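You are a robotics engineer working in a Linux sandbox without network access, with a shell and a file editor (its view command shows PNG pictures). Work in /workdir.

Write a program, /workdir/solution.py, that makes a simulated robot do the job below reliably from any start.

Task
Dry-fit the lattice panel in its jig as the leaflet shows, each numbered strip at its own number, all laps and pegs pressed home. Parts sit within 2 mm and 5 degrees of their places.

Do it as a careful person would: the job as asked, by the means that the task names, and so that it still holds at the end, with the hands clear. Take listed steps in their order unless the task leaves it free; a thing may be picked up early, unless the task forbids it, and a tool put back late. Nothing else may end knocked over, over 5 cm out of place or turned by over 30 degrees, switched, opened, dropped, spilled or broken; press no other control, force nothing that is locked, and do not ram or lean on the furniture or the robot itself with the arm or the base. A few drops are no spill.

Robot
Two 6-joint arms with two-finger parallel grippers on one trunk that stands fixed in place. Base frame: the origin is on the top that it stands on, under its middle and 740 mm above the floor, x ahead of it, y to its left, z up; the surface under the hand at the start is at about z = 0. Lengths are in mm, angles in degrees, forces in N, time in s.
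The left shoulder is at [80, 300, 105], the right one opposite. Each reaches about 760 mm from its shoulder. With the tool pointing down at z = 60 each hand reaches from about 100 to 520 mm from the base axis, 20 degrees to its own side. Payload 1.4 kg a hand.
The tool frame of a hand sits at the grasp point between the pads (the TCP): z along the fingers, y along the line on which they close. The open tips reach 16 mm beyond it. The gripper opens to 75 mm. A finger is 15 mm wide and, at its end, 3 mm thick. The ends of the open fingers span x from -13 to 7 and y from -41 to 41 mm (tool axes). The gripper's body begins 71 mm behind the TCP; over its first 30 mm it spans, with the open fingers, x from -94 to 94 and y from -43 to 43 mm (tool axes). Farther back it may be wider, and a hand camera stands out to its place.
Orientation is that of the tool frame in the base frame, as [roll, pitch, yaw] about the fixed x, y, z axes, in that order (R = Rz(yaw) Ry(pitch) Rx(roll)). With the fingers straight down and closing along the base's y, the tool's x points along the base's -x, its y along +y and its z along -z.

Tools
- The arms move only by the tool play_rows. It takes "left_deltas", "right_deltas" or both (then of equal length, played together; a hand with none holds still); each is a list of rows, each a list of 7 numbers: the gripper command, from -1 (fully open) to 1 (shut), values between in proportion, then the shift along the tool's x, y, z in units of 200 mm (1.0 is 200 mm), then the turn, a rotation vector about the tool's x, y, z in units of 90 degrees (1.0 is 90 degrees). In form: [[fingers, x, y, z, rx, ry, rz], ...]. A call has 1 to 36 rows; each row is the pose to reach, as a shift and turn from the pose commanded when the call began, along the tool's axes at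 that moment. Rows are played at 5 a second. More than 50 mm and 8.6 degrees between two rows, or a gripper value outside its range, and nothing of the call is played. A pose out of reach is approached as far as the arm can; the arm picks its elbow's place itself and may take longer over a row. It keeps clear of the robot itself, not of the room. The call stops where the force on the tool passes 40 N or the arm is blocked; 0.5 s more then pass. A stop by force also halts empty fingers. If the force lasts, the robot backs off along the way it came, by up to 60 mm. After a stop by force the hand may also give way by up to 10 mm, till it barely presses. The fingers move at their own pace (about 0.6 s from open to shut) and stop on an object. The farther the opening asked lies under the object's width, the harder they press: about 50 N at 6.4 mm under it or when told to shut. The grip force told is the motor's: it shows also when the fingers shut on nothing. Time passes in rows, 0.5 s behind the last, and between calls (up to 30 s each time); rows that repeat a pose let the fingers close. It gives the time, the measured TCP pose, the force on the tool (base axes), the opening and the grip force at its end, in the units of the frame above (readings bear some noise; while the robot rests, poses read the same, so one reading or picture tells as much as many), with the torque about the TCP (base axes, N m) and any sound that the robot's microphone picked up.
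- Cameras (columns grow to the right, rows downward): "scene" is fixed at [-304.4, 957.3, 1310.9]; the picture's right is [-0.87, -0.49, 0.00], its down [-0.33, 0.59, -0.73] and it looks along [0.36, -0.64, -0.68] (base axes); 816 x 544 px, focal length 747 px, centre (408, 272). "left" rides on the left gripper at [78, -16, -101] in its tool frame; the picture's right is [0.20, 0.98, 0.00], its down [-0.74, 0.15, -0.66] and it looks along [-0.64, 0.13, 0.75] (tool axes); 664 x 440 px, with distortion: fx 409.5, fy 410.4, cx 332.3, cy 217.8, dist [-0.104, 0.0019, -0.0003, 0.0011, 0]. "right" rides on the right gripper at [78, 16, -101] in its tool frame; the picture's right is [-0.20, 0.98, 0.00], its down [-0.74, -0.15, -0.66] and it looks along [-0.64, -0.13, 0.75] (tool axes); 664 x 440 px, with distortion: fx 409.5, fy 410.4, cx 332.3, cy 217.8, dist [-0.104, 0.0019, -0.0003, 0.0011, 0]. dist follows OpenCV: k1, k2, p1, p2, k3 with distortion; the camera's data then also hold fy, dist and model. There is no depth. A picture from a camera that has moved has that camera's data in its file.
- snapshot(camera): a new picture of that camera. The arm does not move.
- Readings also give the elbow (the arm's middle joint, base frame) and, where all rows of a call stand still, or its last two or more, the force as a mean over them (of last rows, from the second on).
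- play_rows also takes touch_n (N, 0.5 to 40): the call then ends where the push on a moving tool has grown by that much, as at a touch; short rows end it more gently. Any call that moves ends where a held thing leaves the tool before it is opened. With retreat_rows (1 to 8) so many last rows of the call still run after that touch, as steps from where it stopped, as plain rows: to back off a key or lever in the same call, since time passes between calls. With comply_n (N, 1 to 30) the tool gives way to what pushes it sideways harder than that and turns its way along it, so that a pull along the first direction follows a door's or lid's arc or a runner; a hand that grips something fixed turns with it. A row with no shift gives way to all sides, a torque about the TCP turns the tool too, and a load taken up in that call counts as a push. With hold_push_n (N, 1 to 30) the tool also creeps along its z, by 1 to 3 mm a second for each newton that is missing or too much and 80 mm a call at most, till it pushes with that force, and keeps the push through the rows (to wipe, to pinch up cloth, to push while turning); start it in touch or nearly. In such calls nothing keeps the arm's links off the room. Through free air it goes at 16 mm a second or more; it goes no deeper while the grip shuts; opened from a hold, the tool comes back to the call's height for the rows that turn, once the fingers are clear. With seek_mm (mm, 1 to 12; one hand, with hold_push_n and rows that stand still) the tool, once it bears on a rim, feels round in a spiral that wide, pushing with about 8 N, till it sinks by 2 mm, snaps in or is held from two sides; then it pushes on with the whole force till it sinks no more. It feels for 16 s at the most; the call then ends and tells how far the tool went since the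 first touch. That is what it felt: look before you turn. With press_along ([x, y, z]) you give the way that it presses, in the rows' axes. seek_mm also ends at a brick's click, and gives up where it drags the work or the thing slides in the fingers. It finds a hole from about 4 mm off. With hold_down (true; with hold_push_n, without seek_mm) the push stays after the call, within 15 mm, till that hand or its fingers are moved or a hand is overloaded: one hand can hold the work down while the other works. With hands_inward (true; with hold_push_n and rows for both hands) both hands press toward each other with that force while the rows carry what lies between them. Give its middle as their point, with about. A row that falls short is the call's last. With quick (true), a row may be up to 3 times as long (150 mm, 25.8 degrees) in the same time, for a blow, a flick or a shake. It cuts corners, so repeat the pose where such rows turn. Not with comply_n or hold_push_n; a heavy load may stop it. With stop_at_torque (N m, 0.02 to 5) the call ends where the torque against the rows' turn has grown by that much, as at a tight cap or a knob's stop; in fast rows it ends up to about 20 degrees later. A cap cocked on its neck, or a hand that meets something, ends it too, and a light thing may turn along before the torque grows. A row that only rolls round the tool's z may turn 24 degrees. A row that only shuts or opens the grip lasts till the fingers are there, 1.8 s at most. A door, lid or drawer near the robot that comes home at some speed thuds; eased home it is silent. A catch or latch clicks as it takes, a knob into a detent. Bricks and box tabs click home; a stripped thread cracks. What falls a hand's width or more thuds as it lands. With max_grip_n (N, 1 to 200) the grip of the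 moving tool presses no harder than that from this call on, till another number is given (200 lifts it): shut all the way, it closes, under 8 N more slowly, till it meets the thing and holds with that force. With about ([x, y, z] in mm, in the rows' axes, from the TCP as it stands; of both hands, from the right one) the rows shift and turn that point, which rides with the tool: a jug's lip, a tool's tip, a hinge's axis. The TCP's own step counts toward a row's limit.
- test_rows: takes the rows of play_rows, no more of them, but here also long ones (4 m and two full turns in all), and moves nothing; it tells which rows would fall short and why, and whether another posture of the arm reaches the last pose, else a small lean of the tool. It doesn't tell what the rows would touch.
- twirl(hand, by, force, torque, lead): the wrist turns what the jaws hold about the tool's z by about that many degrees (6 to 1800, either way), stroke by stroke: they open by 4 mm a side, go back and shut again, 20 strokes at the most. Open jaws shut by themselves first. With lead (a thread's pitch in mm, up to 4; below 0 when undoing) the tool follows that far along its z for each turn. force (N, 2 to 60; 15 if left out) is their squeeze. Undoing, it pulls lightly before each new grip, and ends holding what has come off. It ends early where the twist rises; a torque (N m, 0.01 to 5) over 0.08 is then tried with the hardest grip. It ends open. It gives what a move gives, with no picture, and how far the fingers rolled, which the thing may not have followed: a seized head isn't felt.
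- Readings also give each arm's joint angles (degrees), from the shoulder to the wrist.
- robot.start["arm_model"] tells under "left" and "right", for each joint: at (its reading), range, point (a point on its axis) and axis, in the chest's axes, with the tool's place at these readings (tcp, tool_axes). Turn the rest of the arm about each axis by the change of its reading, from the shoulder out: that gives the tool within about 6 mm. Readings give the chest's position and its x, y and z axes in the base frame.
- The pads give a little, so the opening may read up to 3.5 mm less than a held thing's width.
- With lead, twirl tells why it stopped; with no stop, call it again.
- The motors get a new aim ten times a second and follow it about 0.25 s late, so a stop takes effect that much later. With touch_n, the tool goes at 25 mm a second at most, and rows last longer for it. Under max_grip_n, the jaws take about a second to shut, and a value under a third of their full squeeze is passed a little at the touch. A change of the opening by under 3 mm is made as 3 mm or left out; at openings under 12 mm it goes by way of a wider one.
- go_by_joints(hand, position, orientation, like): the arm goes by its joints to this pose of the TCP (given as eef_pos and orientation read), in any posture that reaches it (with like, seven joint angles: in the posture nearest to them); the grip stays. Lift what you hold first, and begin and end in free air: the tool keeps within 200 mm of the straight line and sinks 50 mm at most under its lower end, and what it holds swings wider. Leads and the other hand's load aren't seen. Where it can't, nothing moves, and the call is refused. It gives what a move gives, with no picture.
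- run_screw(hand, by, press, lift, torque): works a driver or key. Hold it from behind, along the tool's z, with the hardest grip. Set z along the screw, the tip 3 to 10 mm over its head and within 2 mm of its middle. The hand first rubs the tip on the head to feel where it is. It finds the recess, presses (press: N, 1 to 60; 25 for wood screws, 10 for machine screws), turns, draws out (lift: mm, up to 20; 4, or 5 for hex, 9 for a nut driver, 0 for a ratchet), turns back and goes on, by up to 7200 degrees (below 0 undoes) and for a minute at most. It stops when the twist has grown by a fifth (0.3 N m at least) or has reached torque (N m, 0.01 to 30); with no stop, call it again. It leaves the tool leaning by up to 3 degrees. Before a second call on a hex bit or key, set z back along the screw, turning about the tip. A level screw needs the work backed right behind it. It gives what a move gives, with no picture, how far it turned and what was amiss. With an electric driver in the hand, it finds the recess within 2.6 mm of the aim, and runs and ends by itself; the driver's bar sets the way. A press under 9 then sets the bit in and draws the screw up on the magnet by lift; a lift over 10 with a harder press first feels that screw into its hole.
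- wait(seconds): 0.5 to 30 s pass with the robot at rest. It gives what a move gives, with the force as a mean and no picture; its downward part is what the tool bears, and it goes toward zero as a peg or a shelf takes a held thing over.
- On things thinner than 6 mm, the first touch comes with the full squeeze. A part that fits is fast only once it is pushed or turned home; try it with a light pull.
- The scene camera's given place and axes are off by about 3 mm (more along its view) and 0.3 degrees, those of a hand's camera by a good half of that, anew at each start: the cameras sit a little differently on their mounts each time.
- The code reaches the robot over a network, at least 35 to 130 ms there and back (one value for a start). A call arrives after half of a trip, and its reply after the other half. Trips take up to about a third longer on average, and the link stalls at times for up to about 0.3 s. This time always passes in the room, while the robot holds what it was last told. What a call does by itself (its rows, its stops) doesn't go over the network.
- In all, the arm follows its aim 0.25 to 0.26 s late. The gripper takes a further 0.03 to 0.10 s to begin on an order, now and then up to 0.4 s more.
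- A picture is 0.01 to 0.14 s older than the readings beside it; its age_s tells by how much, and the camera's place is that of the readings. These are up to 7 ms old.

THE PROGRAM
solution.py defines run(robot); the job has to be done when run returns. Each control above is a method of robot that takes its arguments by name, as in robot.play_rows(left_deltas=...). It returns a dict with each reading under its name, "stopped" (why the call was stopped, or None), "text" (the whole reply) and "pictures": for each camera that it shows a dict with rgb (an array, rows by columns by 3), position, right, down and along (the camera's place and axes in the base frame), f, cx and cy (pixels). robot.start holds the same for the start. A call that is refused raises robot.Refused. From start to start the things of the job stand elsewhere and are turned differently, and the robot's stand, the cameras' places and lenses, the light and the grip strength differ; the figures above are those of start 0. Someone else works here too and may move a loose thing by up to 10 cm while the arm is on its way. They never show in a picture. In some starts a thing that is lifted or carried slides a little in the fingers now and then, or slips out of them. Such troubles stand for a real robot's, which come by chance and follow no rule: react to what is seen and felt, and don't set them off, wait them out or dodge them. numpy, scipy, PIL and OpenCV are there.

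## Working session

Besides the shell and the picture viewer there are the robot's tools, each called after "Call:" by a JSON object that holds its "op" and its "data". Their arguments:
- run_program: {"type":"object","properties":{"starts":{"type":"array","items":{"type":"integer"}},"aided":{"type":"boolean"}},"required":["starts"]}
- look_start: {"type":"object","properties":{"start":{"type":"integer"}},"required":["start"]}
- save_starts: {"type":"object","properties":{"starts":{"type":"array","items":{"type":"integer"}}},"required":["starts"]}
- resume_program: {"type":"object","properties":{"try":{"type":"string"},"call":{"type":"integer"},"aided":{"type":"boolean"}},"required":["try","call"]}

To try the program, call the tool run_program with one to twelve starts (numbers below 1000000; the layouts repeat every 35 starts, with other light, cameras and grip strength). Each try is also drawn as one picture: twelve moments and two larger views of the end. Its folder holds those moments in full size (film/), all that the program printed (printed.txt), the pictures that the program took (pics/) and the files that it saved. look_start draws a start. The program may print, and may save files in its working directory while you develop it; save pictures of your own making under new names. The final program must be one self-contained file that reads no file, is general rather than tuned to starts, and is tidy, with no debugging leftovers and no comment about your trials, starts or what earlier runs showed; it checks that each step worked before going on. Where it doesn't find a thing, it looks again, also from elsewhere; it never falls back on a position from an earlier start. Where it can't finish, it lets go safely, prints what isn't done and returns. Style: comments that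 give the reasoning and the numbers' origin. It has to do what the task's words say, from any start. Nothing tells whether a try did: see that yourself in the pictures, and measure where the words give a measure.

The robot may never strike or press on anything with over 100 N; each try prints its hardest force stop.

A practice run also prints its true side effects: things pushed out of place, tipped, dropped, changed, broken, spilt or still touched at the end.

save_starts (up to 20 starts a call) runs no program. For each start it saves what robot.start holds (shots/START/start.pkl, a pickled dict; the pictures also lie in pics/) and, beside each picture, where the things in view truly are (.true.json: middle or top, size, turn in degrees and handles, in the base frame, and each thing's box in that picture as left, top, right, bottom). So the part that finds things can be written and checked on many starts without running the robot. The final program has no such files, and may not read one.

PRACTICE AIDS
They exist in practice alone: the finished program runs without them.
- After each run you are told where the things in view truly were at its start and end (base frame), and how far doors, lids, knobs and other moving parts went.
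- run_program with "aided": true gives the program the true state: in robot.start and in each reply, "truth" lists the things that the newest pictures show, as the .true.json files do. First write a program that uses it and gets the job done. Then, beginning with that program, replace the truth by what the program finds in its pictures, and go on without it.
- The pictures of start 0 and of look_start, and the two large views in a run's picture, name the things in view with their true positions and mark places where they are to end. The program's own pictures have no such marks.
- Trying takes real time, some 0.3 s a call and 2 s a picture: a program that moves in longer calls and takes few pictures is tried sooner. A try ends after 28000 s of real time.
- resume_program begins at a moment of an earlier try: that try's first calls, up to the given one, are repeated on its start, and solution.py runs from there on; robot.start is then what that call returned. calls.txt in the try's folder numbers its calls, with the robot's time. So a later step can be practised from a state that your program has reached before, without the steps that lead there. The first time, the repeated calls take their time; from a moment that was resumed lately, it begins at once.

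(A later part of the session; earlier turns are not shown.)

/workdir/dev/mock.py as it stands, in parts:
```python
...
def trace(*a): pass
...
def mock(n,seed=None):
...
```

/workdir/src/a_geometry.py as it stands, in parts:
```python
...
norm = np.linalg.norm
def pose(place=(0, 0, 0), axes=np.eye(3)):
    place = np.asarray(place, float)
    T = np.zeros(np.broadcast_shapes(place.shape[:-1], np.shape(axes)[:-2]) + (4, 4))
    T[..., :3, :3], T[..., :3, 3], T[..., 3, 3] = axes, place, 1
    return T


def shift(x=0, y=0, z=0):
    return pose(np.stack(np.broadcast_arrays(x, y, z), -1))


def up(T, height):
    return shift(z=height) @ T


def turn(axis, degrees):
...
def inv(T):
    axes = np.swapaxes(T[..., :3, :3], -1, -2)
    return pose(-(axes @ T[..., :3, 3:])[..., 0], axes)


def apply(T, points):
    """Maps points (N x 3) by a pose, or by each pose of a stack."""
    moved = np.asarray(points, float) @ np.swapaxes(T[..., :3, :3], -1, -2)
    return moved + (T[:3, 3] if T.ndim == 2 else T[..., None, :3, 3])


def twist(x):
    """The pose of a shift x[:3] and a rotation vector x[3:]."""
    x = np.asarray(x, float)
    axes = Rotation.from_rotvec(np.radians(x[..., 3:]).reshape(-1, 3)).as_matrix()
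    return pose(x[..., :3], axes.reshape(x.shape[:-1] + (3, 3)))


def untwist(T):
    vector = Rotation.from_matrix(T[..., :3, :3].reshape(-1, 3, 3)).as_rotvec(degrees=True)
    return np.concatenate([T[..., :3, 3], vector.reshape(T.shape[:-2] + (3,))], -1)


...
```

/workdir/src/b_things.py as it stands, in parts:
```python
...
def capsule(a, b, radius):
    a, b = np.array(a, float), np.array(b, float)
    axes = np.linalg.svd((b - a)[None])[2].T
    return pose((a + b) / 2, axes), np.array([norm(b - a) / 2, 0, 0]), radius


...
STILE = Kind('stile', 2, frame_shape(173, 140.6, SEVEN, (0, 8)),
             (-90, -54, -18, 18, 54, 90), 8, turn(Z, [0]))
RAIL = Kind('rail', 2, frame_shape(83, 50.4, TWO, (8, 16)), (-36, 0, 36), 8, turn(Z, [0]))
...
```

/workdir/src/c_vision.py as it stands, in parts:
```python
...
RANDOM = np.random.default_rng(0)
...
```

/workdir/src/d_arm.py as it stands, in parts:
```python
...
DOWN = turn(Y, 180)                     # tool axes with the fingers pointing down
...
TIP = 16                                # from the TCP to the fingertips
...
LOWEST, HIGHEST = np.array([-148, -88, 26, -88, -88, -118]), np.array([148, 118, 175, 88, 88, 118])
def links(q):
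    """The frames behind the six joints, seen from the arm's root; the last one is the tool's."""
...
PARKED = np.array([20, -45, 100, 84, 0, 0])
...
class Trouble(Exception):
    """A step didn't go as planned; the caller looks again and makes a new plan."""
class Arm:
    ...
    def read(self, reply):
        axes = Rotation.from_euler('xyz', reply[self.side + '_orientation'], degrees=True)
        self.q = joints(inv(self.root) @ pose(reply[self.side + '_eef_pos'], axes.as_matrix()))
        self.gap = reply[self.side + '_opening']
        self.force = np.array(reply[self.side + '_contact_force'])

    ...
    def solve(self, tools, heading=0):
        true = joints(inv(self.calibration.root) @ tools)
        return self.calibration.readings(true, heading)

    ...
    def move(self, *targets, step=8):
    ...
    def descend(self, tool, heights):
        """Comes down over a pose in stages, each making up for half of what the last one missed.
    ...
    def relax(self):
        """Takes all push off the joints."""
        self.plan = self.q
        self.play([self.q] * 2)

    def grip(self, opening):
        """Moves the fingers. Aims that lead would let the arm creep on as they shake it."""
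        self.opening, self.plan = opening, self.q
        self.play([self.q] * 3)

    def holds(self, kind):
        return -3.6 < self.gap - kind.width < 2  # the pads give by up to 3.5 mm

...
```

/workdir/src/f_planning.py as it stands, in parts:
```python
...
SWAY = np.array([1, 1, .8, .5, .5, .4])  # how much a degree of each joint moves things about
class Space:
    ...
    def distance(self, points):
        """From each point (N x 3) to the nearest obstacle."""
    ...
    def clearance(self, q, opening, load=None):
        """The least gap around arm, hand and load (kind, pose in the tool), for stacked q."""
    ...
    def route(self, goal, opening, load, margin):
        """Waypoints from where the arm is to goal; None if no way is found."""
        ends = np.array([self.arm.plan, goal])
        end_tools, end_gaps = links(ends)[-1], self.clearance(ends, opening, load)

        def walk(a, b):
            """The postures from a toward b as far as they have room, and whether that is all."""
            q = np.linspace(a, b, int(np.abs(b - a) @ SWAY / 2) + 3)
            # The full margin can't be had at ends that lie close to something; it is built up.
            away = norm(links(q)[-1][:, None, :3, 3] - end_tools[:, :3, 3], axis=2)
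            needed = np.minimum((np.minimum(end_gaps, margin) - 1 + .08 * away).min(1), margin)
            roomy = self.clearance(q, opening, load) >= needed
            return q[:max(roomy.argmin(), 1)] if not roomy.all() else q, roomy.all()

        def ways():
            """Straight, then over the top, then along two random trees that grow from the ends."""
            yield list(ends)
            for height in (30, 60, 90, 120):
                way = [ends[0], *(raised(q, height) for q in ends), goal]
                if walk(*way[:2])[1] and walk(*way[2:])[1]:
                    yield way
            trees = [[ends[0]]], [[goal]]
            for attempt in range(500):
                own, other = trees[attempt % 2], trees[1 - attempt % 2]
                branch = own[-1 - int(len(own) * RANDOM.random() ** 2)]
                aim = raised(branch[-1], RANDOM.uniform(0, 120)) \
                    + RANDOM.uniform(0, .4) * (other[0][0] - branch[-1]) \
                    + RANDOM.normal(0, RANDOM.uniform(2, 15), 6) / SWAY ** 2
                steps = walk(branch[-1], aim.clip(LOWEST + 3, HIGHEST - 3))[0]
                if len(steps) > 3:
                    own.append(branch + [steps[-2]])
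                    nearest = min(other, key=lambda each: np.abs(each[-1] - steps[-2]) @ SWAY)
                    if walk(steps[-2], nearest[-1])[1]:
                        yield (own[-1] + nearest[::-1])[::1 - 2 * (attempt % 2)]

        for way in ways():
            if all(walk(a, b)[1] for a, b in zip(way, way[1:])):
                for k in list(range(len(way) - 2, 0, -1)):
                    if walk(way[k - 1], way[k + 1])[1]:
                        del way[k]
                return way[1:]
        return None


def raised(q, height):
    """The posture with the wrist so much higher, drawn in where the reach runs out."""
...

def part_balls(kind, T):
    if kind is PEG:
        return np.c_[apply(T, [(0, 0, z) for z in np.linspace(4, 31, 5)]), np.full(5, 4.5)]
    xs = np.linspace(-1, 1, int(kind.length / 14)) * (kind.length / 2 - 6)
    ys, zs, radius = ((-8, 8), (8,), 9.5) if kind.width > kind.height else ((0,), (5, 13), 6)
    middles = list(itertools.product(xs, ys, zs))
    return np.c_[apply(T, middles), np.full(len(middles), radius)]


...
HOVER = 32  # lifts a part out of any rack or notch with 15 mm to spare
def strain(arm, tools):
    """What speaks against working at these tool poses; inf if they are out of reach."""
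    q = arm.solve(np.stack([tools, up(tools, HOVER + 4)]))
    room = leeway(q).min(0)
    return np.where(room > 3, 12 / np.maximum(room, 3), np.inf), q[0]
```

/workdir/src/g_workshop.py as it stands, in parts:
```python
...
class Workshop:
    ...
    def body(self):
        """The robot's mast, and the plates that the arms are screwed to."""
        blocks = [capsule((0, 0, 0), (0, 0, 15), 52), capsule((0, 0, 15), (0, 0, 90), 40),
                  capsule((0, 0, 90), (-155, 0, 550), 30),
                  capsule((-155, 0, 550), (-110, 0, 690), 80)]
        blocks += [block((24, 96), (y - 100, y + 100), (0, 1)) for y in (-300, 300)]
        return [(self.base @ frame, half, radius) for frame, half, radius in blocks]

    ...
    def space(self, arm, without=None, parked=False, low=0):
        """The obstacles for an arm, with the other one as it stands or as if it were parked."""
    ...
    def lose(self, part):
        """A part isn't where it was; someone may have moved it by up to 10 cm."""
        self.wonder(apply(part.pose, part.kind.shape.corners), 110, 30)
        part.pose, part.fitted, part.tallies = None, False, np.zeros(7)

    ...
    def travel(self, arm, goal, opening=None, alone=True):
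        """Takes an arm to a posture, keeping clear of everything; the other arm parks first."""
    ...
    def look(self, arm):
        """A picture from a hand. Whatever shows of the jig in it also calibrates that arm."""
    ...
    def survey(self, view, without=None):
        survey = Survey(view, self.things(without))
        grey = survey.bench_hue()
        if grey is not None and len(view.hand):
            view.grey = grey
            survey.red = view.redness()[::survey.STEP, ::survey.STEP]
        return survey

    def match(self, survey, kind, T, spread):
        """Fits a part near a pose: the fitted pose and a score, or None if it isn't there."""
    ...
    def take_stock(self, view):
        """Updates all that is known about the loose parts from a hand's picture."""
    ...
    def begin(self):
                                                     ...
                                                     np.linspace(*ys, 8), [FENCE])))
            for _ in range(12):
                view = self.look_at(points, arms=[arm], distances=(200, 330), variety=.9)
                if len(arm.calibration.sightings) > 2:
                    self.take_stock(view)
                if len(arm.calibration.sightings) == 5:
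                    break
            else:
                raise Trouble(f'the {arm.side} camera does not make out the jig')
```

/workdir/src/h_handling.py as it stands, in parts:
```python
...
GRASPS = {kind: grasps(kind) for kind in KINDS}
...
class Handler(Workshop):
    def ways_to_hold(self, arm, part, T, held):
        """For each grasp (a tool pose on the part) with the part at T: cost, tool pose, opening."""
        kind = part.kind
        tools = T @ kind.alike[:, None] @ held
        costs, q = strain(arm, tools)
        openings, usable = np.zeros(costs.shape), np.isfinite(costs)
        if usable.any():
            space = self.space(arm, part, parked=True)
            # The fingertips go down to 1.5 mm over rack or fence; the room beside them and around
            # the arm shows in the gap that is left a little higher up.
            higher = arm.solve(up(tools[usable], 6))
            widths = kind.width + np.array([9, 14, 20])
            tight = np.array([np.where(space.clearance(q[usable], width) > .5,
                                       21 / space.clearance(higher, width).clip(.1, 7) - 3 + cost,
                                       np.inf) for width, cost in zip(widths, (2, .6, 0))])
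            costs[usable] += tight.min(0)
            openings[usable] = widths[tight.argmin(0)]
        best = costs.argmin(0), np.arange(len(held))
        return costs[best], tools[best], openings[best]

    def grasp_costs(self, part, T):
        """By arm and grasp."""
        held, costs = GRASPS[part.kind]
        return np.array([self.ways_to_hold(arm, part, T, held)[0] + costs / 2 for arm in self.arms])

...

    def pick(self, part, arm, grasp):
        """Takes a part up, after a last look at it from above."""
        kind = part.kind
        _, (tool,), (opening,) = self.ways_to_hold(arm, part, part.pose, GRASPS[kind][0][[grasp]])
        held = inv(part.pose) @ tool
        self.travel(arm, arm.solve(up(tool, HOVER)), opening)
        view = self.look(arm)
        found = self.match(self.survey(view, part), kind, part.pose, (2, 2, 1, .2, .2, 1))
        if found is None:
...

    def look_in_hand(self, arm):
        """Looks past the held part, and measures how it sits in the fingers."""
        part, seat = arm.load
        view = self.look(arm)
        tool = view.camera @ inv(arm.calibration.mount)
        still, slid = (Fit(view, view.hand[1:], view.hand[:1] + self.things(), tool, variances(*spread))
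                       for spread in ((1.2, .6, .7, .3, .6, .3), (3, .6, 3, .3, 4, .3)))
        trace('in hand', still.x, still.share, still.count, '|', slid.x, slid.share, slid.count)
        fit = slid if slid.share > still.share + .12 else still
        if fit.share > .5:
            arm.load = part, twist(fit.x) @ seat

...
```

View /workdir/tmp/a.png

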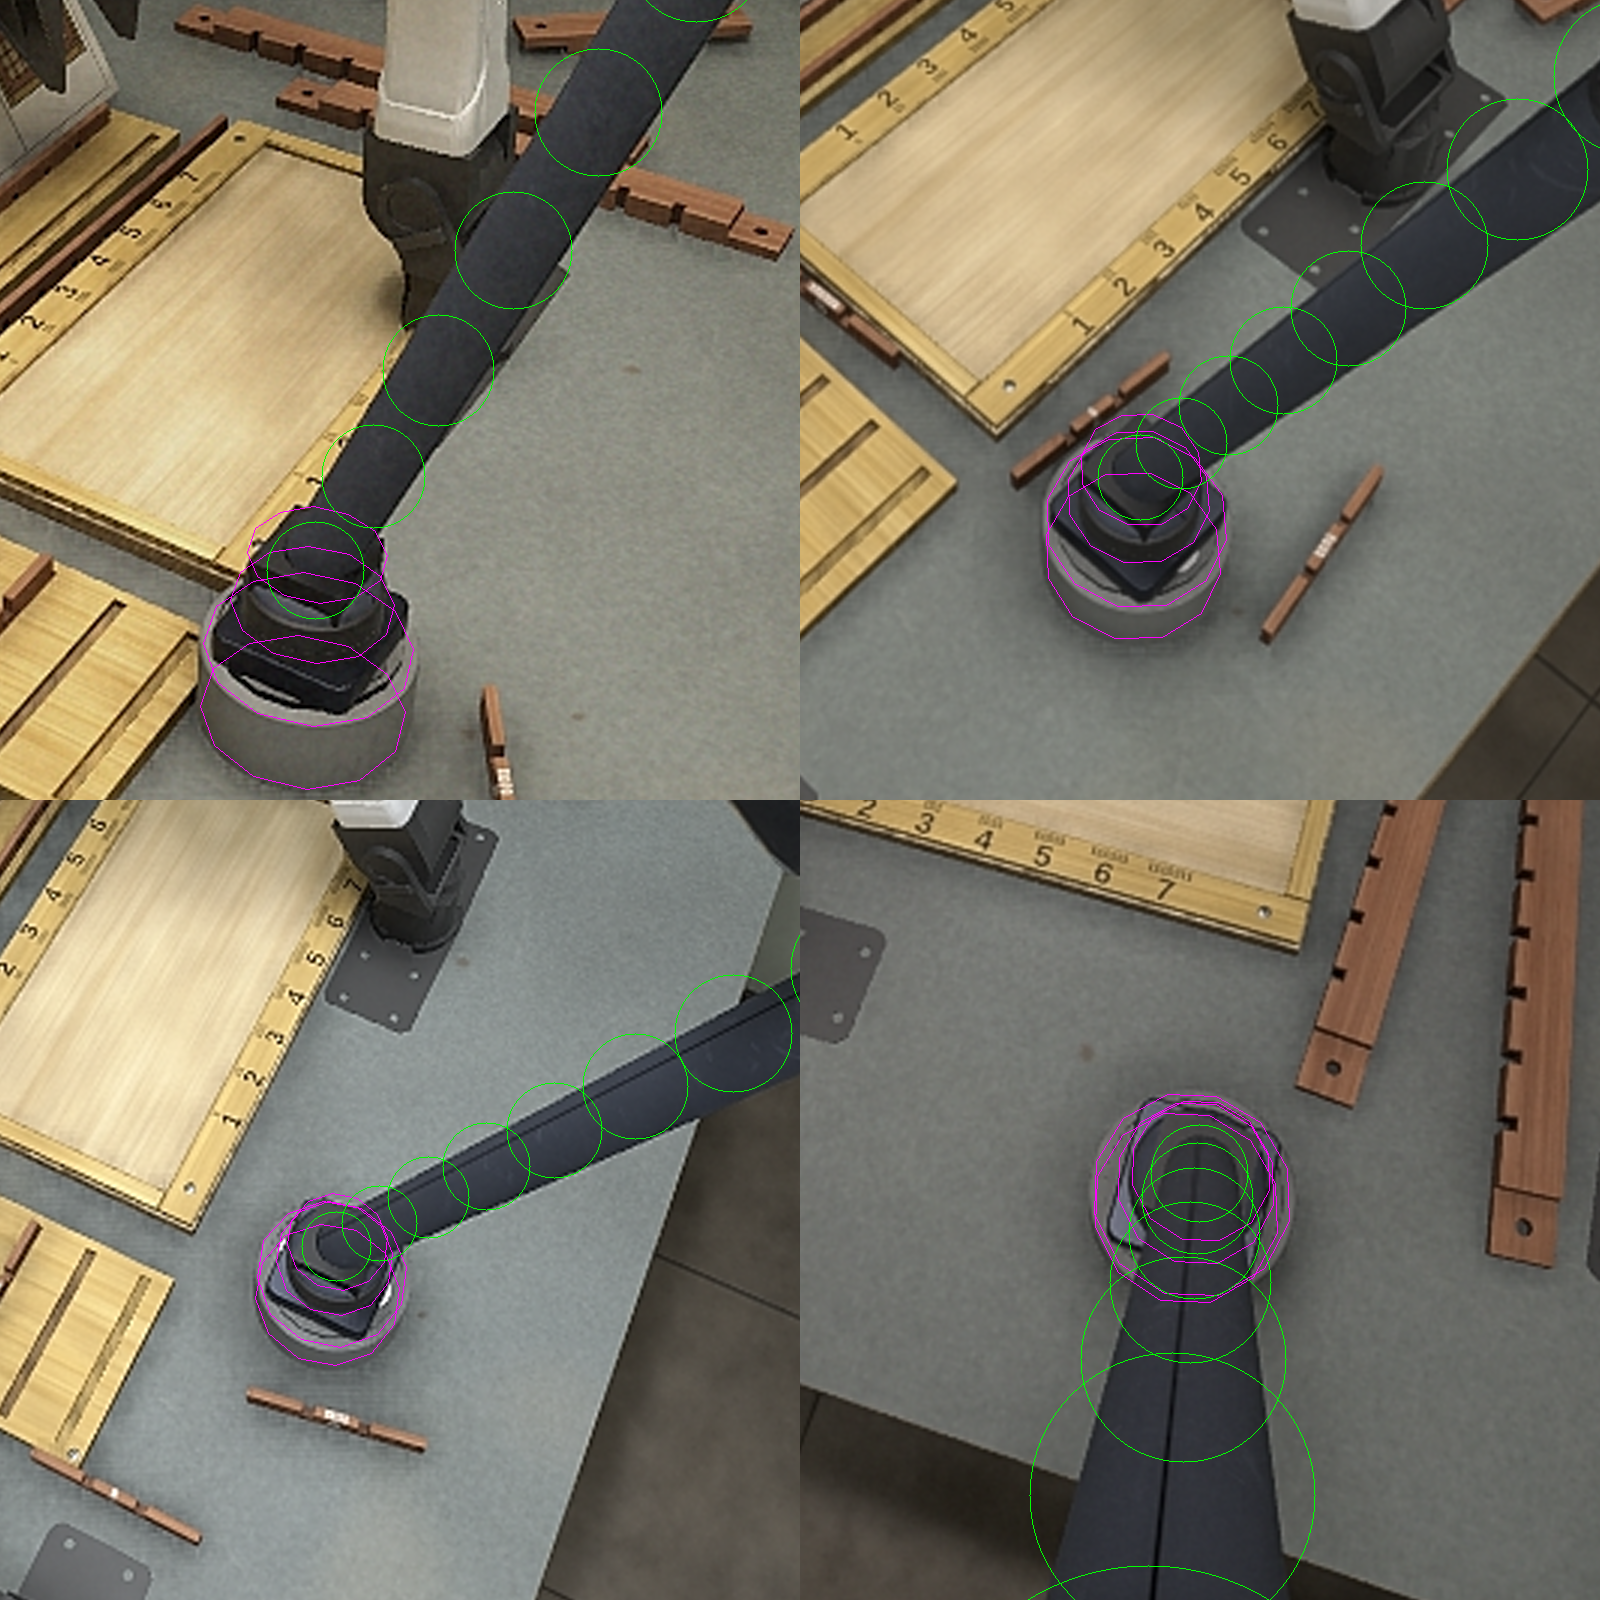

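```bash
cd /workdir && python3 - <<'E'
s=open('src/g_workshop.py').read()
s=s.replace('''        blocks = [capsule((0, 0, 0), (0, 0, 15), 52), capsule((0, 0, 15), (0, 0, 90), 40),
                  capsule((0, 0, 90), (-155, 0, 550), 30),''','''        blocks = [capsule((0, 0, 0), (0, 0, 32), 49), capsule((0, 0, 32), (0, 0, 85), 35),
                  capsule((0, 0, 90), (-155, 0, 550), 25),''')
s=s.replace('''                raise Trouble(f'the {arm.side} camera does not make out the jig')
''','''                raise Trouble(f'the {arm.side} camera does not make out the jig')
        # The arms now know better than the scene camera where the robot stands.
        misses = [(arm.calibration.root - self.base @ arm.root)[:3, 3] for arm in self.arms]
        self.base = pose(np.mean(misses, 0) * (1, 1, 0)) @ self.base
''')
open('src/g_workshop.py','w').write(s)

s=open('src/f_planning.py').read()
a=s.index("        def ways():"); b=s.index("        for way in ways():")
new='''        def ways():
            """Straight, over the top, folded up, and along random trees grown from both ends."""
            yield list(ends)
            for height in (30, 60, 90, 120):
                yield [ends[0], *(raised(q, height) for q in ends), goal]
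            yield [ends[0], *(folded(q) for q in ends), goal]
            trees = [[ends[0]]], [[goal]]
            for attempt in range(400):
                own, other = trees[attempt % 2], trees[1 - attempt % 2]
                branch = own[-1 - int(len(own) * RANDOM.random() ** 2)]
                q = branch[-1]
                lures = raised(q, 150), folded(q), other[0][0]
                aim = q + RANDOM.random() * (lures[RANDOM.integers(3)] - q) \\
                    + RANDOM.normal(0, RANDOM.uniform(1, 10), 6) / SWAY ** 2
                steps = walk(q, aim.clip(LOWEST + 3, HIGHEST - 3))[0]
                if len(steps) > 3:
                    own.append(branch + [steps[-2]])
                    nearest = min(other, key=lambda each: np.abs(each[-1] - steps[-2]) @ SWAY)
                    if walk(steps[-2], nearest[-1])[1]:
                        yield (own[-1] + nearest[::-1])[::1 - 2 * (attempt % 2)]

'''
s=s[:a]+new+s[b:]
s=s.replace('''        end_tools, end_gaps = links(ends)[-1], self.clearance(ends, opening, load)
''','''        end_tools, end_gaps = links(ends)[-1], self.clearance(ends, opening, load)
        if end_gaps[1] < 0:
            return None
''')
s=s.replace('''def part_balls(kind, T):''','''def folded(q):
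    """The parked posture, swung and rolled like q."""
    return np.r_[q[0], PARKED[1:5], q[5]]


def part_balls(kind, T):''')
open('src/f_planning.py','w').write(s)

s=open('src/h_handling.py').read()
s=s.replace('''            costs[usable] += tight.min(0)
''','''            above = space.clearance(arm.solve(up(tools[usable], HOVER)), widths[-1])
            costs[usable] += tight.min(0) + np.where(above > 5, 60 / above.clip(5, 15) - 4, np.inf)
''')
a=s.index("    def pick(self"); b=s.index("    def look_in_hand(")
new='''    def close_on(self, part, arm, held, opening):
        """Shuts the fingers at a tool pose on a part, after a last look at it from above."""
        kind = part.kind
        self.travel(arm, arm.solve(up(part.pose @ held, HOVER)), opening)
        view = self.look(arm)
        found = self.match(self.survey(view, part), kind, part.pose, (2, 2, 1, .2, .2, 1))
        if found is None:
            self.lose(part)
            self.take_stock(view)
            raise Trouble(f'the {kind.name} is not where it was')
        trace('refit', untwist(inv(part.pose) @ found[0]))
        part.pose = found[0]
        tool = part.pose @ held
        arm.descend(tool, (24, 16, 7, 0))
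        if arm.tool[2, 3] > tool[2, 3] + 3:
            raise Trouble(f'the fingers did not get down beside the {kind.name}')
        arm.grip(0)
        trace('gripped', untwist(inv(tool) @ arm.tool), arm.gap, arm.force)
        return tool

    def pick(self, part, arm, grasp):
        kind = part.kind
        _, (tool,), (opening,) = self.ways_to_hold(arm, part, part.pose, GRASPS[kind][0][[grasp]])
        held = inv(part.pose) @ tool
        tool = self.close_on(part, arm, held, opening)
        if not arm.holds(kind):
            arm.grip(opening)
            self.lose(part)
            raise Trouble(f'the fingers did not close on the {kind.name}')
        # The pads centre the part and square it to themselves.
        miss = untwist(inv(tool) @ arm.tool)
        arm.load = part, inv(held @ twist(miss * (1, 0, 1, 0, 1, 0)))
        part.pose, part.fitted = None, False
        arm.move(up(tool, HOVER), step=5)
        self.look_in_hand(arm)

    def plan_tug(self, part):
        """How to work a part round and nearer that can't be grasped squarely where it lies.

        The open jaws straddle it askew, which lets them lean toward it. Shutting them turns it.
        Gives arm, tool pose on the part, the pull that follows, and where the part then is.
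        """
        kind, count, options = part.kind, 4000, []
        held, costs = GRASPS[kind]
        held = (kind.alike[:, None] @ held).reshape(-1, 4, 4)
        held = held[RANDOM.integers(len(held), size=count)]
        pivots = part.pose @ shift((held @ shift(z=TIP - 4))[:, 0, 3])
        skews = RANDOM.uniform(-50, 50, count)
        turned = pivots @ turn(Z, np.outer((0, .3, .6, 1), skews)) @ inv(pivots) @ part.pose
        tools = turned[-1] @ held
        balls = part_balls(kind, pose())
        for arm in self.arms:
            inward = (arm.calibration.root - part.pose)[:3, 3] * (1, 1, 0)
            pulls = pose(inward / norm(inward) * RANDOM.uniform(0, 80, (count, 1)))
            costs, q = strain(arm, tools)
            costs += np.min([strain(arm, pulls @ turned[-1] @ T)[0] for T in held[:60]], 0)
            beside, around = self.space(arm, parked=True), self.space(arm, part, True, low=-50)
            for k in np.argsort(costs)[:min(np.isfinite(costs).sum(), 400)]:
                swept = np.vstack([turned[:, k], pulls[k] @ turned[2:, k]])
                gaps = around.distance(apply(swept, balls[:, :3] + (0, 0, 4)).reshape(-1, 3))
                room = min(beside.clearance(q[[k]], 75)[0] + 2, gaps.min() - balls[0, 3] + 2,
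                           around.clearance(arm.solve(pulls[[k]] @ tools[k]), 75)[0], 8)
                if room > 3:
                    options.append((costs[k] - room / 2, arm, inv(part.pose) @ tools[k], pulls[k],
                                    swept[-1]))
        return min(options, key=lambda option: option[0])[1:] if options else None

    def tug(self, part, arm, held, pull, outcome):
        self.close_on(part, arm, held, 75)
        arm.move(pull @ arm.planned, step=4)
        arm.relax()
        arm.grip(75)
        part.pose = outcome
        self.lose(part)  # it may not have turned all the way, so it is looked for anew
        arm.move(up(arm.planned, HOVER), step=6)

'''
s=s[:a]+new+s[b:]
open('src/h_handling.py','w').write(s)
E
cat > tmp/r2.py <<'E'
exec(open('/workdir/dev/mock.py').read().split("if __name__")[0])
for n in map(int,sys.argv[1:]):
    w=mock(n)
    for p in w.parts:
        if p.kind is STILE: p.pose=None
    for p in w.parts:
        if p.pose is not None and not p.fitted and np.isinf(w.grasp_costs(p,p.pose).min()):
            t=time.time(); r=w.plan_tug(p)
            print(n,p.kind.name,untwist(inv(w.base)@p.pose)[[0,1,5]].round(),'%.1fs'%(time.time()-t),r and (r[0].side,untwist(r[1]).round(),r[2][:2,3].round(),untwist(inv(w.base)@r[3])[[0,1,5]].round(),w.grasp_costs(p,r[3]).min()))
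E
export OMP_NUM_THREADS=1; python3 tmp/r2.py 0 2 4 17 29 21 22 11 23 6
```

```text
0 rail [ 445. -674. -120.] 5.0s ('right', array([-41.,  -5.,  24., -52., 132.,  19.]), array([-57.,  55.]), array([ 414., -622.,  -77.]), np.float64(0.9082084442206284))
2 rail [ 567. -577. -131.] 3.3s ('right', array([   5.,   -5.,   24., -147.,   56.,   54.]), array([-63.,  35.]), array([ 504., -542., -173.]), np.float64(1.0274470013090293))
4 cross strip [590. 442. -89.] 3.9s ('left', array([  -2.,   -6.,   23., -141.,   65.,   51.]), array([-49., -13.]), array([ 535.,  431., -139.]), np.float64(0.9102998336749343))
17 rail [ 625. -604.   72.] 3.3s None
29 rail [ 565. -546. -125.] 3.6s ('right', array([   5.,   -5.,   24., -146.,   58.,   53.]), array([-53.,  26.]), array([ 512., -520., -168.]), np.float64(1.0232825924135112))
```

```bash
cd /workdir && python3 - <<'E'
s=open('src/h_handling.py').read()
a=s.index("    def plan_tug(self"); b=s.index("    def tug(")
new='''    def plan_tug(self, part):
        """How to work a part round and nearer that can't be grasped squarely where it lies.

        The open jaws straddle it askew, which lets them lean toward it. Shutting them turns it.
        Gives arm, tool pose on the part, the pull that follows, and where the part then is.
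        """
        kind, count, options = part.kind, 60000, []
        along, skew, tilt, lean = RANDOM.uniform(-1, 1, (4, count)) \\
            * [[kind.length / 2 - 15], [55], [7], [35]]
        pivots = part.pose @ shift(along)
        turned = pivots @ turn(Z, np.outer((0, .3, .6, 1), skew)) @ shift(-along)
        tools = (turned[-1] @ shift(along, 0, 9) @ turn(Z, 180 * RANDOM.integers(2, size=count))
                 @ turn(X, tilt) @ DOWN @ turn(Y, lean) @ shift(z=-TIP))
        balls = part_balls(kind, shift(z=4))
        for arm in self.arms:
            inward = (arm.calibration.root - part.pose)[:3, 3] * (1, 1, 0)
            lengths = RANDOM.uniform(0, 80, count)
            pulls = pose(np.outer(lengths, inward / norm(inward)))
            costs, q = strain(arm, tools)
            costs += (lean / 20) ** 2 + (skew / 30) ** 2 + (tilt / 5) ** 2 - lengths / 20
            beside, around = self.space(arm, parked=True), self.space(arm, part, True, low=-50)
            for k in np.argsort(costs)[:min(np.isfinite(costs).sum(), 500)]:
                swept = np.vstack([turned[:, k], pulls[k] @ turned[2:, k]])
                gaps = around.distance(apply(swept, balls[:, :3]).reshape(-1, 3)) - balls[0, 3]
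                room = min(beside.clearance(q[[k]], 75)[0], gaps.min(), 6,
                           around.clearance(arm.solve(pulls[[k]] @ tools[k]), 75)[0] - 2)
                if room > 1:
                    options.append((costs[k] - room / 2, arm, inv(part.pose) @ tools[k], pulls[k],
                                    swept[-1]))
        return min(options, key=lambda option: option[0])[1:] if options else None

'''
s=s[:a]+new+s[b:]
open('src/h_handling.py','w').write(s)
E
export OMP_NUM_THREADS=1; python3 tmp/r2.py 0 2 4 17 29
cat > tmp/r3.py <<'E'
exec(open('/workdir/dev/mock.py').read().split("if __name__")[0])
w=mock(17); arm=w.arms[1]
part=[p for p in w.parts if p.kind is RAIL and (inv(w.base)@p.pose)[0,3]>600][0]; kind=RAIL
for p in w.parts:
    if p.kind is STILE: p.pose=None
print(untwist(part.pose))
count=200000
for S,Tt,Ln in ((55,7,35),(55,7,42),(60,12,42),(70,12,42)):
    along, skew, tilt, lean = RANDOM.uniform(-1, 1, (4, count)) * [[kind.length / 2 - 5], [S], [Tt], [Ln]]
    tools = (part.pose @ shift(along,0,9) @ turn(Z, skew+180 * RANDOM.integers(2, size=count))@ turn(X, tilt) @ DOWN @ turn(Y, lean) @ shift(z=-TIP))
    c,q=strain(arm,tools); ok=np.flatnonzero(np.isfinite(c)); print(len(ok))
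    if len(ok):
        g=w.space(arm,parked=True).clearance(q[ok],75); i=ok[np.argsort(-g)[:5]]; print(np.c_[np.sort(g)[::-1][:5],along[i],skew[i],tilt[i],lean[i]])
E
python3 tmp/r3.py
```

```text
0 rail [ 445. -674. -120.] 2.7s ('right', array([ -53.,   -2.,   25., -174.,  -17.,  -19.]), array([-56.,  54.]), array([ 398., -624., -108.]), np.float64(1.1329069114069439))
2 rail [ 567. -577. -131.] 2.7s ('right', array([  33.,   -3.,   23.,  -27., -152.,   -8.]), array([-64.,  35.]), array([ 509., -550., -152.]), np.float64(1.6492854246635589))
4 cross strip [590. 442. -89.] 3.0s ('left', array([  30.,   -4.,   23., -162.,   37.,   42.]), array([-64., -17.]), array([ 536.,  423., -115.]), np.float64(1.077784679154724))
17 rail [ 625. -604.   72.] 1.2s None
29 rail [ 565. -546. -125.] 2.7s ('right', array([  46.,   -4.,   24., -163.,  -45.,  -36.]), array([-64.,  31.]), array([ 475., -505.,  -94.]), np.float64(0.9662102393738161))
[ 315. -419.    0.    0.    0.   72.]
0
1
[[ -0.31  21.13  54.79   6.06 -41.89]]
53
[[  0.3    9.47  49.93   8.27 -41.48]
 [ -0.22  19.04  48.99   9.07 -41.3 ]
 [ -0.51  55.96  59.97   4.76 -41.79]
 [ -0.55   8.49  49.18   9.52 -41.68]
 [ -0.63  25.75  52.42   9.84 -39.78]]
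122
[[ -0.02  20.15  50.91   8.77 -41.39]
 [ -0.1    5.51  54.24   8.83 -41.39]
 [ -0.54  14.46  55.08   8.94 -40.6 ]
 [ -0.71  64.09 -58.22  -9.85 -40.44]
 [ -0.77  -4.84  56.64   9.94 -40.95]]
```

```bash
cd /workdir && python3 - <<'E'
s=open('src/h_handling.py').read()
a=s.index("    def plan_tug(self"); b=s.index("    def look_in_hand(")
new='''    def plan_tug(self, part, hook):
        """How to draw a part nearer that is too far off to be grasped squarely; None if no way.

        The fingers can lean toward it, and so reach farther, if they straddle it askew; it turns
        as they shut. Farther still they can hook behind it, shut, but that would topple a strip.
        Gives arm, tool pose on the part, opening, and the pull.
        """
        kind, count, options = part.kind, 60000, []
        spans = (15, 45, 25, 50, 10) if hook else (kind.length / 2 - 15, 0, 55, 7, 35)
        along, across, skew, tilt, lean = (RANDOM.uniform(-span, span, count) for span in spans)
        opening, lengths = 0 if hook else 75, RANDOM.uniform(60 if hook else 0, 90, count)
        held = (shift(along, across, 6 if hook else 9)
                @ turn(Z, skew + 180 * RANDOM.integers(2, size=count))
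                @ turn(X, tilt) @ DOWN @ turn(Y, lean) @ shift(z=-TIP))
        turned = part.pose @ shift(along) @ turn(Z, np.outer((0, .5, 1), skew)) @ shift(-along)
        balls = part_balls(kind, shift(z=4))
        for arm in self.arms:
            inward = (arm.calibration.root - part.pose)[:3, 3] * (1, 1, 0)
            pulls = pose(np.outer(lengths, inward / norm(inward)))
            costs, q = strain(arm, part.pose @ held)
            costs += (lean / 20) ** 2 + (skew / 30) ** 2 + (tilt / spans[3]) ** 2 - lengths / 20
            behind = -across * (inward @ part.pose[:3, Y]) / norm(inward)
            costs[hook & (behind < kind.width / 2)] = np.inf
            beside, around = self.space(arm, parked=True), self.space(arm, part, True, low=-50)
            for k in np.argsort(costs)[:min(np.isfinite(costs).sum(), 500)]:
                swept = apply(np.vstack([turned[:, k], pulls[k] @ turned[:, k]]), balls[:, :3])
                pulled = arm.solve(pulls[[k]] @ part.pose @ held[k])
                room = min(beside.clearance(q[[k]], opening)[0],
                           around.clearance(pulled, opening)[0] - 2,
                           around.distance(swept.reshape(-1, 3)).min() - balls[0, 3])
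                if room > 1:
                    options.append((costs[k] - min(room, 6) / 2, arm, held[k], opening, pulls[k]))
        return min(options, key=lambda option: option[0])[1:] if options else None

    def tug(self, part):
        """Draws a part nearer over the bench; says whether there was a way to."""
        way = self.plan_tug(part, False) or part.kind in (STILE, RAIL) and self.plan_tug(part, True)
        if way:
            arm, held, opening, pull = way
            trace('tug', untwist(part.pose), untwist(held), opening, pull[:2, 3])
            self.close_on(part, arm, held, opening)
            arm.move(pull @ arm.planned, step=4)
            arm.relax()
            arm.grip(opening)
            part.pose = pull @ part.pose
            self.lose(part)  # how far it has turned isn't known, so it is looked for anew
            arm.move(up(arm.planned, HOVER), step=6)
        return bool(way)

'''
s=s[:a]+new+s[b:]
open('src/h_handling.py','w').write(s)
E
cat > tmp/r2.py <<'E'
exec(open('/workdir/dev/mock.py').read().split("if __name__")[0])
for n in map(int,sys.argv[1:]):
    w=mock(n)
    for p in w.parts:
        if p.kind is STILE: p.pose=None
    for p in w.parts:
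        if p.pose is not None and not p.fitted and np.isinf(w.grasp_costs(p,p.pose).min()):
          for hook in (False,True):
            t=time.time(); r=w.plan_tug(p,hook)
            print(n,p.kind.name,untwist(inv(w.base)@p.pose)[[0,1,5]].round(),'%.1fs'%(time.time()-t),r and (r[0].side,r[1][:3,3].round(),r[1][:3,1].round(2),r[1][:3,2].round(2),r[3][:2,3].round()))
E
export OMP_NUM_THREADS=1; python3 tmp/r2.py 0 2 4 17 29
```

```text
0 rail [ 445. -674. -120.] 2.7s ('right', array([-37.,  -2.,  24.]), array([ 0.27, -0.96, -0.03]), array([ 0.24,  0.1 , -0.96]), array([-64.,  62.]))
0 rail [ 445. -674. -120.] 2.6s ('right', array([-14.,  30.,  21.]), array([0.11, 0.92, 0.37]), array([ 0.05,  0.37, -0.93]), array([-63.,  62.]))
2 rail [ 567. -577. -131.] 2.7s ('right', array([29., -3., 24.]), array([0.31, 0.95, 0.1 ]), array([-0.32,  0.2 , -0.93]), array([-77.,  42.]))
2 rail [ 567. -577. -131.] 2.6s ('right', array([ 8., 31., 20.]), array([-0.08,  0.85,  0.53]), array([-0.02,  0.53, -0.85]), array([-78.,  43.]))
4 cross strip [590. 442. -89.] 2.9s ('left', array([39., -4., 23.]), array([-0.49, -0.87, -0.02]), array([-0.4 ,  0.24, -0.88]), array([-65., -17.]))
4 cross strip [590. 442. -89.] 2.8s ('left', array([-4., 25., 21.]), array([-0.13,  0.9 ,  0.41]), array([-0.07,  0.4 , -0.91]), array([-86., -23.]))
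17 rail [ 625. -604.   72.] 1.2s None
17 rail [ 625. -604.   72.] 2.6s ('right', array([  3., -30.,  18.]), array([-0.04,  0.73, -0.68]), array([ 0.03, -0.68, -0.73]), array([-76.,  41.]))
29 rail [ 565. -546. -125.] 2.6s ('right', array([-7., -3., 23.]), array([0.32, 0.95, 0.03]), array([-0.42,  0.17, -0.89]), array([-78.,  38.]))
29 rail [ 565. -546. -125.] 2.6s ('right', array([-5., 33., 20.]), array([-0.03,  0.89,  0.46]), array([-0.01,  0.46, -0.89]), array([-77.,  38.]))
```

```bash
cd /workdir && ls runs | tail -8; for s in 4 3 1; do echo == $s; grep -A12 -E "plan [0-9.]+ rail" runs/024_start$s/log.txt | grep -E "plan|sink|Try|Setb|in hand" | cut -c1-420; done
```

```text
020_start3
021_start3
022_start3
023_start3
024_start0
024_start1
024_start3
024_start4
== 4
    110 plan 7.11 rail right [   0.25    0.     24.   -180.      0.      0.  ] [ -78.2  -449.85    0.9    -0.23    0.1   128.79] -> stop [-165.45 -167.33    0.      0.      0.    -75.  ]
    119 in hand [-0.2  -0.21 -0.04 -0.09 -0.41  0.01] 0.75 91 | [-0.19 -0.21 -0.03 -0.09 -0.43  0.01] 0.75 91
    122 in hand [-0.17 -0.04  0.08 -0.07  0.02 -0.01] 0.7 92 | [-0.18 -0.04  0.09 -0.07  0.02 -0.01] 0.7 92
    131 plan 1.16 rail left [ -2.32   0.    24.71   0.   170.     0.  ] [-165.11 -166.93    0.     -0.      0.    -74.6 ] -> goal [   0. -157.   12.    0.    0.    0.]
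    141 in hand [-0.57  0.13 -0.51  0.1  -0.15 -0.36] 0.6 92 | [-0.55  0.12 -0.54  0.12 -0.16 -0.36] 0.6 92
    143 in hand [-0.32  0.08  0.3   0.06 -0.06 -0.02] 0.38 68 | [-0.39  0.09  0.37  0.05 -0.08 -0.01] 0.37 69
Trying again, as the rail is stuck 6 mm over its place.
    sink 18 0.1,-0.2,19.6 v0.4,-0.6,12.4 v0.1,-0.3,8.3 ~2.2,-0.2,8.1 ~0.6,-0.3,8.0 ~2.3,-2.5,7.8 ~2.5,0.7,7.5 ~1.5,-0.1,6.9 p1.5,0.7,5.6 ~-0.9,1.1,6.0 p-0.7,1.5,5.9 ~-2.3,-0.8,5.7 ~-0.5,1.0,6.6 ~0.9,1.0,6.2 p0.9,0.9,5.2 ~1.5,1.0,5.8 p1.5,0.9,5.6 ~-1.7,-0.6,5.8
    171 in hand [-0.   -0.06  0.72 -0.07  0.37 -0.48] 0.28 81 | [-0.1  -0.18  0.17  0.15 -2.45  0.26] 0.34 71
Trying again, as the rail is stuck 5 mm over its place.
    sink 14 -0.5,1.0,17.1 v-0.9,0.9,9.6 v-0.1,-0.3,6.5 ~1.3,0.5,6.1 ~1.2,-0.5,6.0 ~2.0,-0.0,5.9 ~0.6,0.7,5.6 ~0.5,-0.2,6.0 p0.5,-0.3,5.9 ~-1.4,0.0,5.8 ~-1.1,-0.4,5.9 ~0.3,1.2,5.5 p-0.2,1.3,5.0 ~-1.1,0.1,5.3
    193 in hand [-0.05 -0.1   0.68 -0.05 -0.26 -0.52] 0.35 64 | [-0.36  0.02  1.2  -0.07 -0.46 -0.45] 0.32 67
Setback: the rail is stuck 5 mm over its place.
    sink 15 -1.1,1.4,16.3 v-0.4,-1.0,13.8 ~-1.0,1.8,9.2 v-0.7,0.1,6.1 ~-0.5,-0.4,5.8 ~1.1,0.4,5.5 ~-0.6,0.2,5.1 ~1.4,0.3,5.8 ~0.9,-0.6,5.6 p1.4,0.2,5.8 ~1.0,-0.8,5.7 ~1.7,-0.4,5.8 ~0.2,0.6,5.7 p0.4,0.9,4.8 ~1.0,-0.6,5.2
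    223 plan 2.01 rail left [ -2.32   0.    24.71   0.   170.     0.  ] [-190.8   -27.62    0.     -0.      0.    -89.91] -> goal [   0. -157.   12.    0.    0.    0.]
    232 in hand [-0.18 -0.43 -0.61  0.18 -0.03 -0.05] 0.55 92 | [-0.09 -0.45 -0.72  0.2  -0.1  -0.03] 0.55 92
    234 in hand [-0.27  0.06  0.19  0.09 -0.21  0.04] 0.41 69 | [-0.33  0.08  0.31  0.07 -0.25  0.06] 0.41 69
    sink 10 -0.4,-0.3,19.8 v0.7,0.5,11.5 v0.4,0.7,8.4 ~4.5,-0.2,8.2 ~3.2,0.9,8.1 ~-0.2,0.3,8.0 ~-0.4,-2.2,7.8 ~-2.1,0.5,4.7 p-1.6,1.5,1.1 P-1.3,1.1,1.0
    252 plan 7.02 rail right [   0.25    0.     24.   -180.      0.      0.  ] [  70.51 -406.69    1.55   -0.57    0.05  136.54] -> stop [-176.78 -182.44    0.      0.      0.    150.  ]
    262 in hand [-0.26  0.04 -0.36 -0.02 -0.   -0.  ] 0.74 90 | [-0.24  0.04 -0.39 -0.03  0.   -0.  ] 0.74 90
    264 in hand [ 0.03  0.03 -0.03 -0.03  0.09 -0.01] 0.67 90 | [ 0.03  0.03 -0.03 -0.04  0.1  -0.01] 0.67 90
    273 plan 1.03 rail left [   0.25    0.     24.   -180.      0.      0.  ] [-176.56 -181.35   -0.     -0.     -0.    150.06] -> goal [  0. 157.  12.   0.   0. 180.]
    283 in hand [-0.4  -0.31 -0.18  0.14  0.04 -0.15] 0.48 98 | [-0.42 -0.32 -0.19  0.13  0.05 -0.15] 0.48 98
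    285 in hand [-0.25 -0.43 -0.19  0.13  0.05 -0.14] 0.47 98 | [-0.24 -0.43 -0.21  0.12  0.06 -0.14] 0.47 98
    sink 12 -0.2,0.1,18.7 v-0.2,-0.0,12.4 v-0.8,0.3,7.3 ~-3.3,0.6,7.1 ~-3.2,0.6,6.8 ~-3.5,0.1,6.7 ~1.5,0.5,6.8 ~1.9,-2.0,6.6 p1.5,-2.1,5.4 ~0.9,0.6,4.2 p0.0,1.1,-0.6 P0.4,1.1,-0.6
    306 plan 1.48 peg left [ -1.79   0.    37.71   0.   170.     0.  ] [-42.5 405.    5.    0.    0.    0. ] -> goal [  67. -157.   12.    0.    0.    0.]
    315 in hand [ 0.16 -0.08  0.11  0.28 -0.15 -0.02] 0.66 24 | [ 0.95 -0.03  2.03  0.02 -3.29 -0.01] 0.65 23
    317 in hand [0.9  0.01 0.16 0.01 0.12 0.  ] 0.03 25 | [ 4.99  1.18 -1.75 -0.11  3.59  0.01] 0.07 29
    sink 8 -0.4,-0.2,17.3 v-0.2,0.3,15.7 ~0.2,-0.4,14.5 p1.1,-1.3,6.2 v0.4,-0.5,6.7 ~1.3,0.2,7.2 p0.9,-0.7,-1.1 P1.3,-1.3,-1.4
== 3
    123 plan 0.95 rail right [ -0.25   0.    24.     0.   180.     0.  ] [  42.33 -425.92    0.76   -0.22   -0.02   59.71] -> goal [   0. -157.   12.    0.    0.    0.]
    132 in hand [-1.8  -0.28 -0.75  0.14  0.03 -0.1 ] 0.64 97 | [-1.82 -0.27 -0.79  0.15  0.05 -0.1 ] 0.63 97
Setback: the right arm was stopped: stopped in row 9 (right hand): the held thing left the tool; the commanded pose is now the measured one.
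    144 plan 1.14 rail right [ -2.32   0.    24.71   0.   170.     0.  ] [  43.55 -316.96   -0.22   -0.17   -0.08   24.49] -> goal [   0. -157.   12.    0.    0.    0.]
    153 in hand [-0.19 -0.26 -0.09  0.04 -0.1   0.2 ] 0.63 97 | [-0.19 -0.26 -0.09  0.04 -0.1   0.2 ] 0.63 97
    155 in hand [-0.16  0.03  0.04 -0.02  0.12  0.01] 0.53 97 | [-0.18  0.03  0.05 -0.02  0.13  0.01] 0.53 98
    sink 17 -0.3,-0.6,18.1 v0.0,-0.5,9.9 v0.2,0.4,8.8 ~-4.9,-1.5,7.5 ~-4.2,-1.1,7.4 ~-6.4,-0.8,6.5 ~-3.8,0.0,6.2 ~-1.2,0.4,5.6 ~-0.6,0.8,5.6 p-0.9,0.9,5.5 ~1.9,0.5,4.2 v1.6,1.0,3.2 ~2.1,-0.1,3.4 ~1.8,0.7,3.5 ~1.8,0.6,3.1 ~1.0,0.5,2.4 P1.6,-0.1,0.5
    180 plan 7.3 rail right [ -2.32   0.    24.71   0.   170.     0.  ] [ 202.86 -433.51    0.95    0.05   -0.2   -44.88] -> stop [-150.15  -67.94    0.      0.      0.     90.  ]
    189 in hand [ 0.23 -0.22 -0.44  0.05  0.03  0.04] 0.77 96 | [ 0.3  -0.22 -0.49  0.04  0.02  0.04] 0.77 96
    191 in hand [-0.09  0.07 -0.14  0.04  0.09 -0.02] 0.71 96 | [-0.09  0.07 -0.15  0.04  0.09 -0.02] 0.71 96
    200 plan 1.02 rail left [   2.32    0.     24.71 -179.32    0.     15.69] [-150.36  -68.48   -0.     -0.     -0.     89.99] -> goal [  0. 157.  12.   0.   0. 180.]
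    210 in hand [ 0.2  -0.27 -0.41 -0.02  0.07  0.15] 0.6 98 | [ 0.27 -0.27 -0.47  0.    0.06  0.15] 0.6 98
    212 in hand [ 0.02 -0.15 -0.26 -0.    0.11 -0.01] 0.49 84 | [ 0.12 -0.16 -0.42  0.01  0.16  0.  ] 0.5 86
    sink 9 0.2,1.0,17.9 v-0.3,-0.1,11.9 v-0.3,0.0,7.0 ~-2.8,1.1,6.4 ~-5.8,0.0,5.7 ~-2.9,-0.1,5.5 ~1.5,0.9,3.9 v1.3,0.7,1.8 P0.6,-0.5,-0.0
    228 plan 2.94 peg left [ -4.18   0.    37.61   0.   150.     0.  ] [ 92.5 405.    5.    0.    0.    0. ] -> goal [  67. -157.   12.    0.    0.    0.]
    237 in hand [-0.58 -0.06  0.28 -0.02 -0.09 -0.05] 0.77 28 | [-0.15  0.14  1.64 -0.   -2.65 -0.05] 0.69 35
    239 in hand [-0.02 -0.05  0.27 -0.05 -0.01 -0.03] 0.53 29 | [-0.26  0.15  1.73 -0.03 -0.97 -0.04] 0.5 32
    sink 5 -0.0,1.7,21.2 v1.4,0.6,15.0 ~-0.7,1.5,12.0 p-3.4,1.6,-1.4 P-2.5,-0.5,-1.6
== 1
    90 plan 1.14 rail right [ -0.25   0.    24.     0.   180.     0.  ] [ -26.2  -445.76    0.68   -0.09    0.04   71.14] -> goal [   0. -157.   12.    0.    0.    0.]
    100 in hand [ 0.65  0.24  0.03  0.08  0.11 -0.2 ] 0.61 96 | [-0.63  0.16  0.3   0.02  0.49 -0.09] 0.62 100
    102 in hand [ 0.03 -0.04  0.11  0.04 -0.02  0.09] 0.46 75 | [ 0.05 -0.04  0.08  0.04 -0.01  0.09] 0.46 76
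    sink 7 0.1,0.2,20.1 v-1.2,-0.8,10.5 v0.2,0.4,8.3 ~3.2,2.0,7.9 ~2.8,0.8,7.2 ~-1.7,0.4,2.5 P-2.0,1.5,0.3
    116 plan 7.12 rail right [ -2.32   0.    24.71   0.   170.     0.  ] [ 151.85 -414.98   -0.96   -0.09    0.26   35.2 ] -> stop [-159.74 -169.49    0.      0.      0.     75.  ]
    125 in hand [ 1.59  0.31 -1.01 -0.01 -0.39  0.08] 0.64 98 | [ 1.86  0.33 -1.17 -0.05 -0.44  0.06] 0.64 97
    127 in hand [ 0.05 -0.05 -0.   -0.08  0.01  0.02] 0.61 94 | [ 0.09 -0.05 -0.02 -0.09  0.    0.02] 0.61 94
    136 plan 1.07 rail left [   2.32    0.     24.71 -179.32    0.     15.69] [-158.89 -170.73    0.      0.      0.     74.89] -> goal [  0. 157.  12.   0.   0. 180.]
    146 in hand [ 0.2   0.02 -0.35 -0.04 -0.49  0.07] 0.67 102 | [ 0.32  0.02 -0.41 -0.01 -0.53  0.08] 0.68 102
    148 in hand [-0.06 -0.1  -0.04  0.02  0.09 -0.09] 0.48 102 | [-0.06 -0.1  -0.04  0.02  0.1  -0.09] 0.48 102
    sink 8 -0.1,0.3,17.3 v0.4,-0.3,11.7 v0.0,-0.2,8.2 ~-3.4,-0.6,7.6 ~-5.2,1.2,6.6 ~2.3,0.4,3.1 v1.0,0.1,0.1 P0.7,1.7,0.2
    163 plan 1.74 peg left [ -3.16   0.    37.92   0.   160.     0.  ] [-42.5 405.    5.    0.    0.    0. ] -> goal [  67. -157.   12.    0.    0.    0.]
    172 in hand [-0.68  0.26 -0.02 -0.08 -0.1   0.01] 0.61 27 | [-0.12  0.31  0.2  -0.04 -1.49 -0.  ] 0.64 28
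    174 in hand [ 2.17 -0.14  0.5   0.21  0.14 -0.03] 0.08 34 | [ 2.43 -0.07  1.95  0.18 -1.69 -0.04] 0.12 36
    sink 10 -0.5,0.8,19.4 v0.9,0.8,15.7 ~0.9,-2.4,13.8 p1.0,-2.2,5.9 v0.9,-1.7,5.8 ~-1.6,0.3,6.5 p-1.5,-0.1,5.3 ~0.6,-0.9,5.7 p-0.9,-0.7,-1.7 P-0.5,-0.7,-1.8
```

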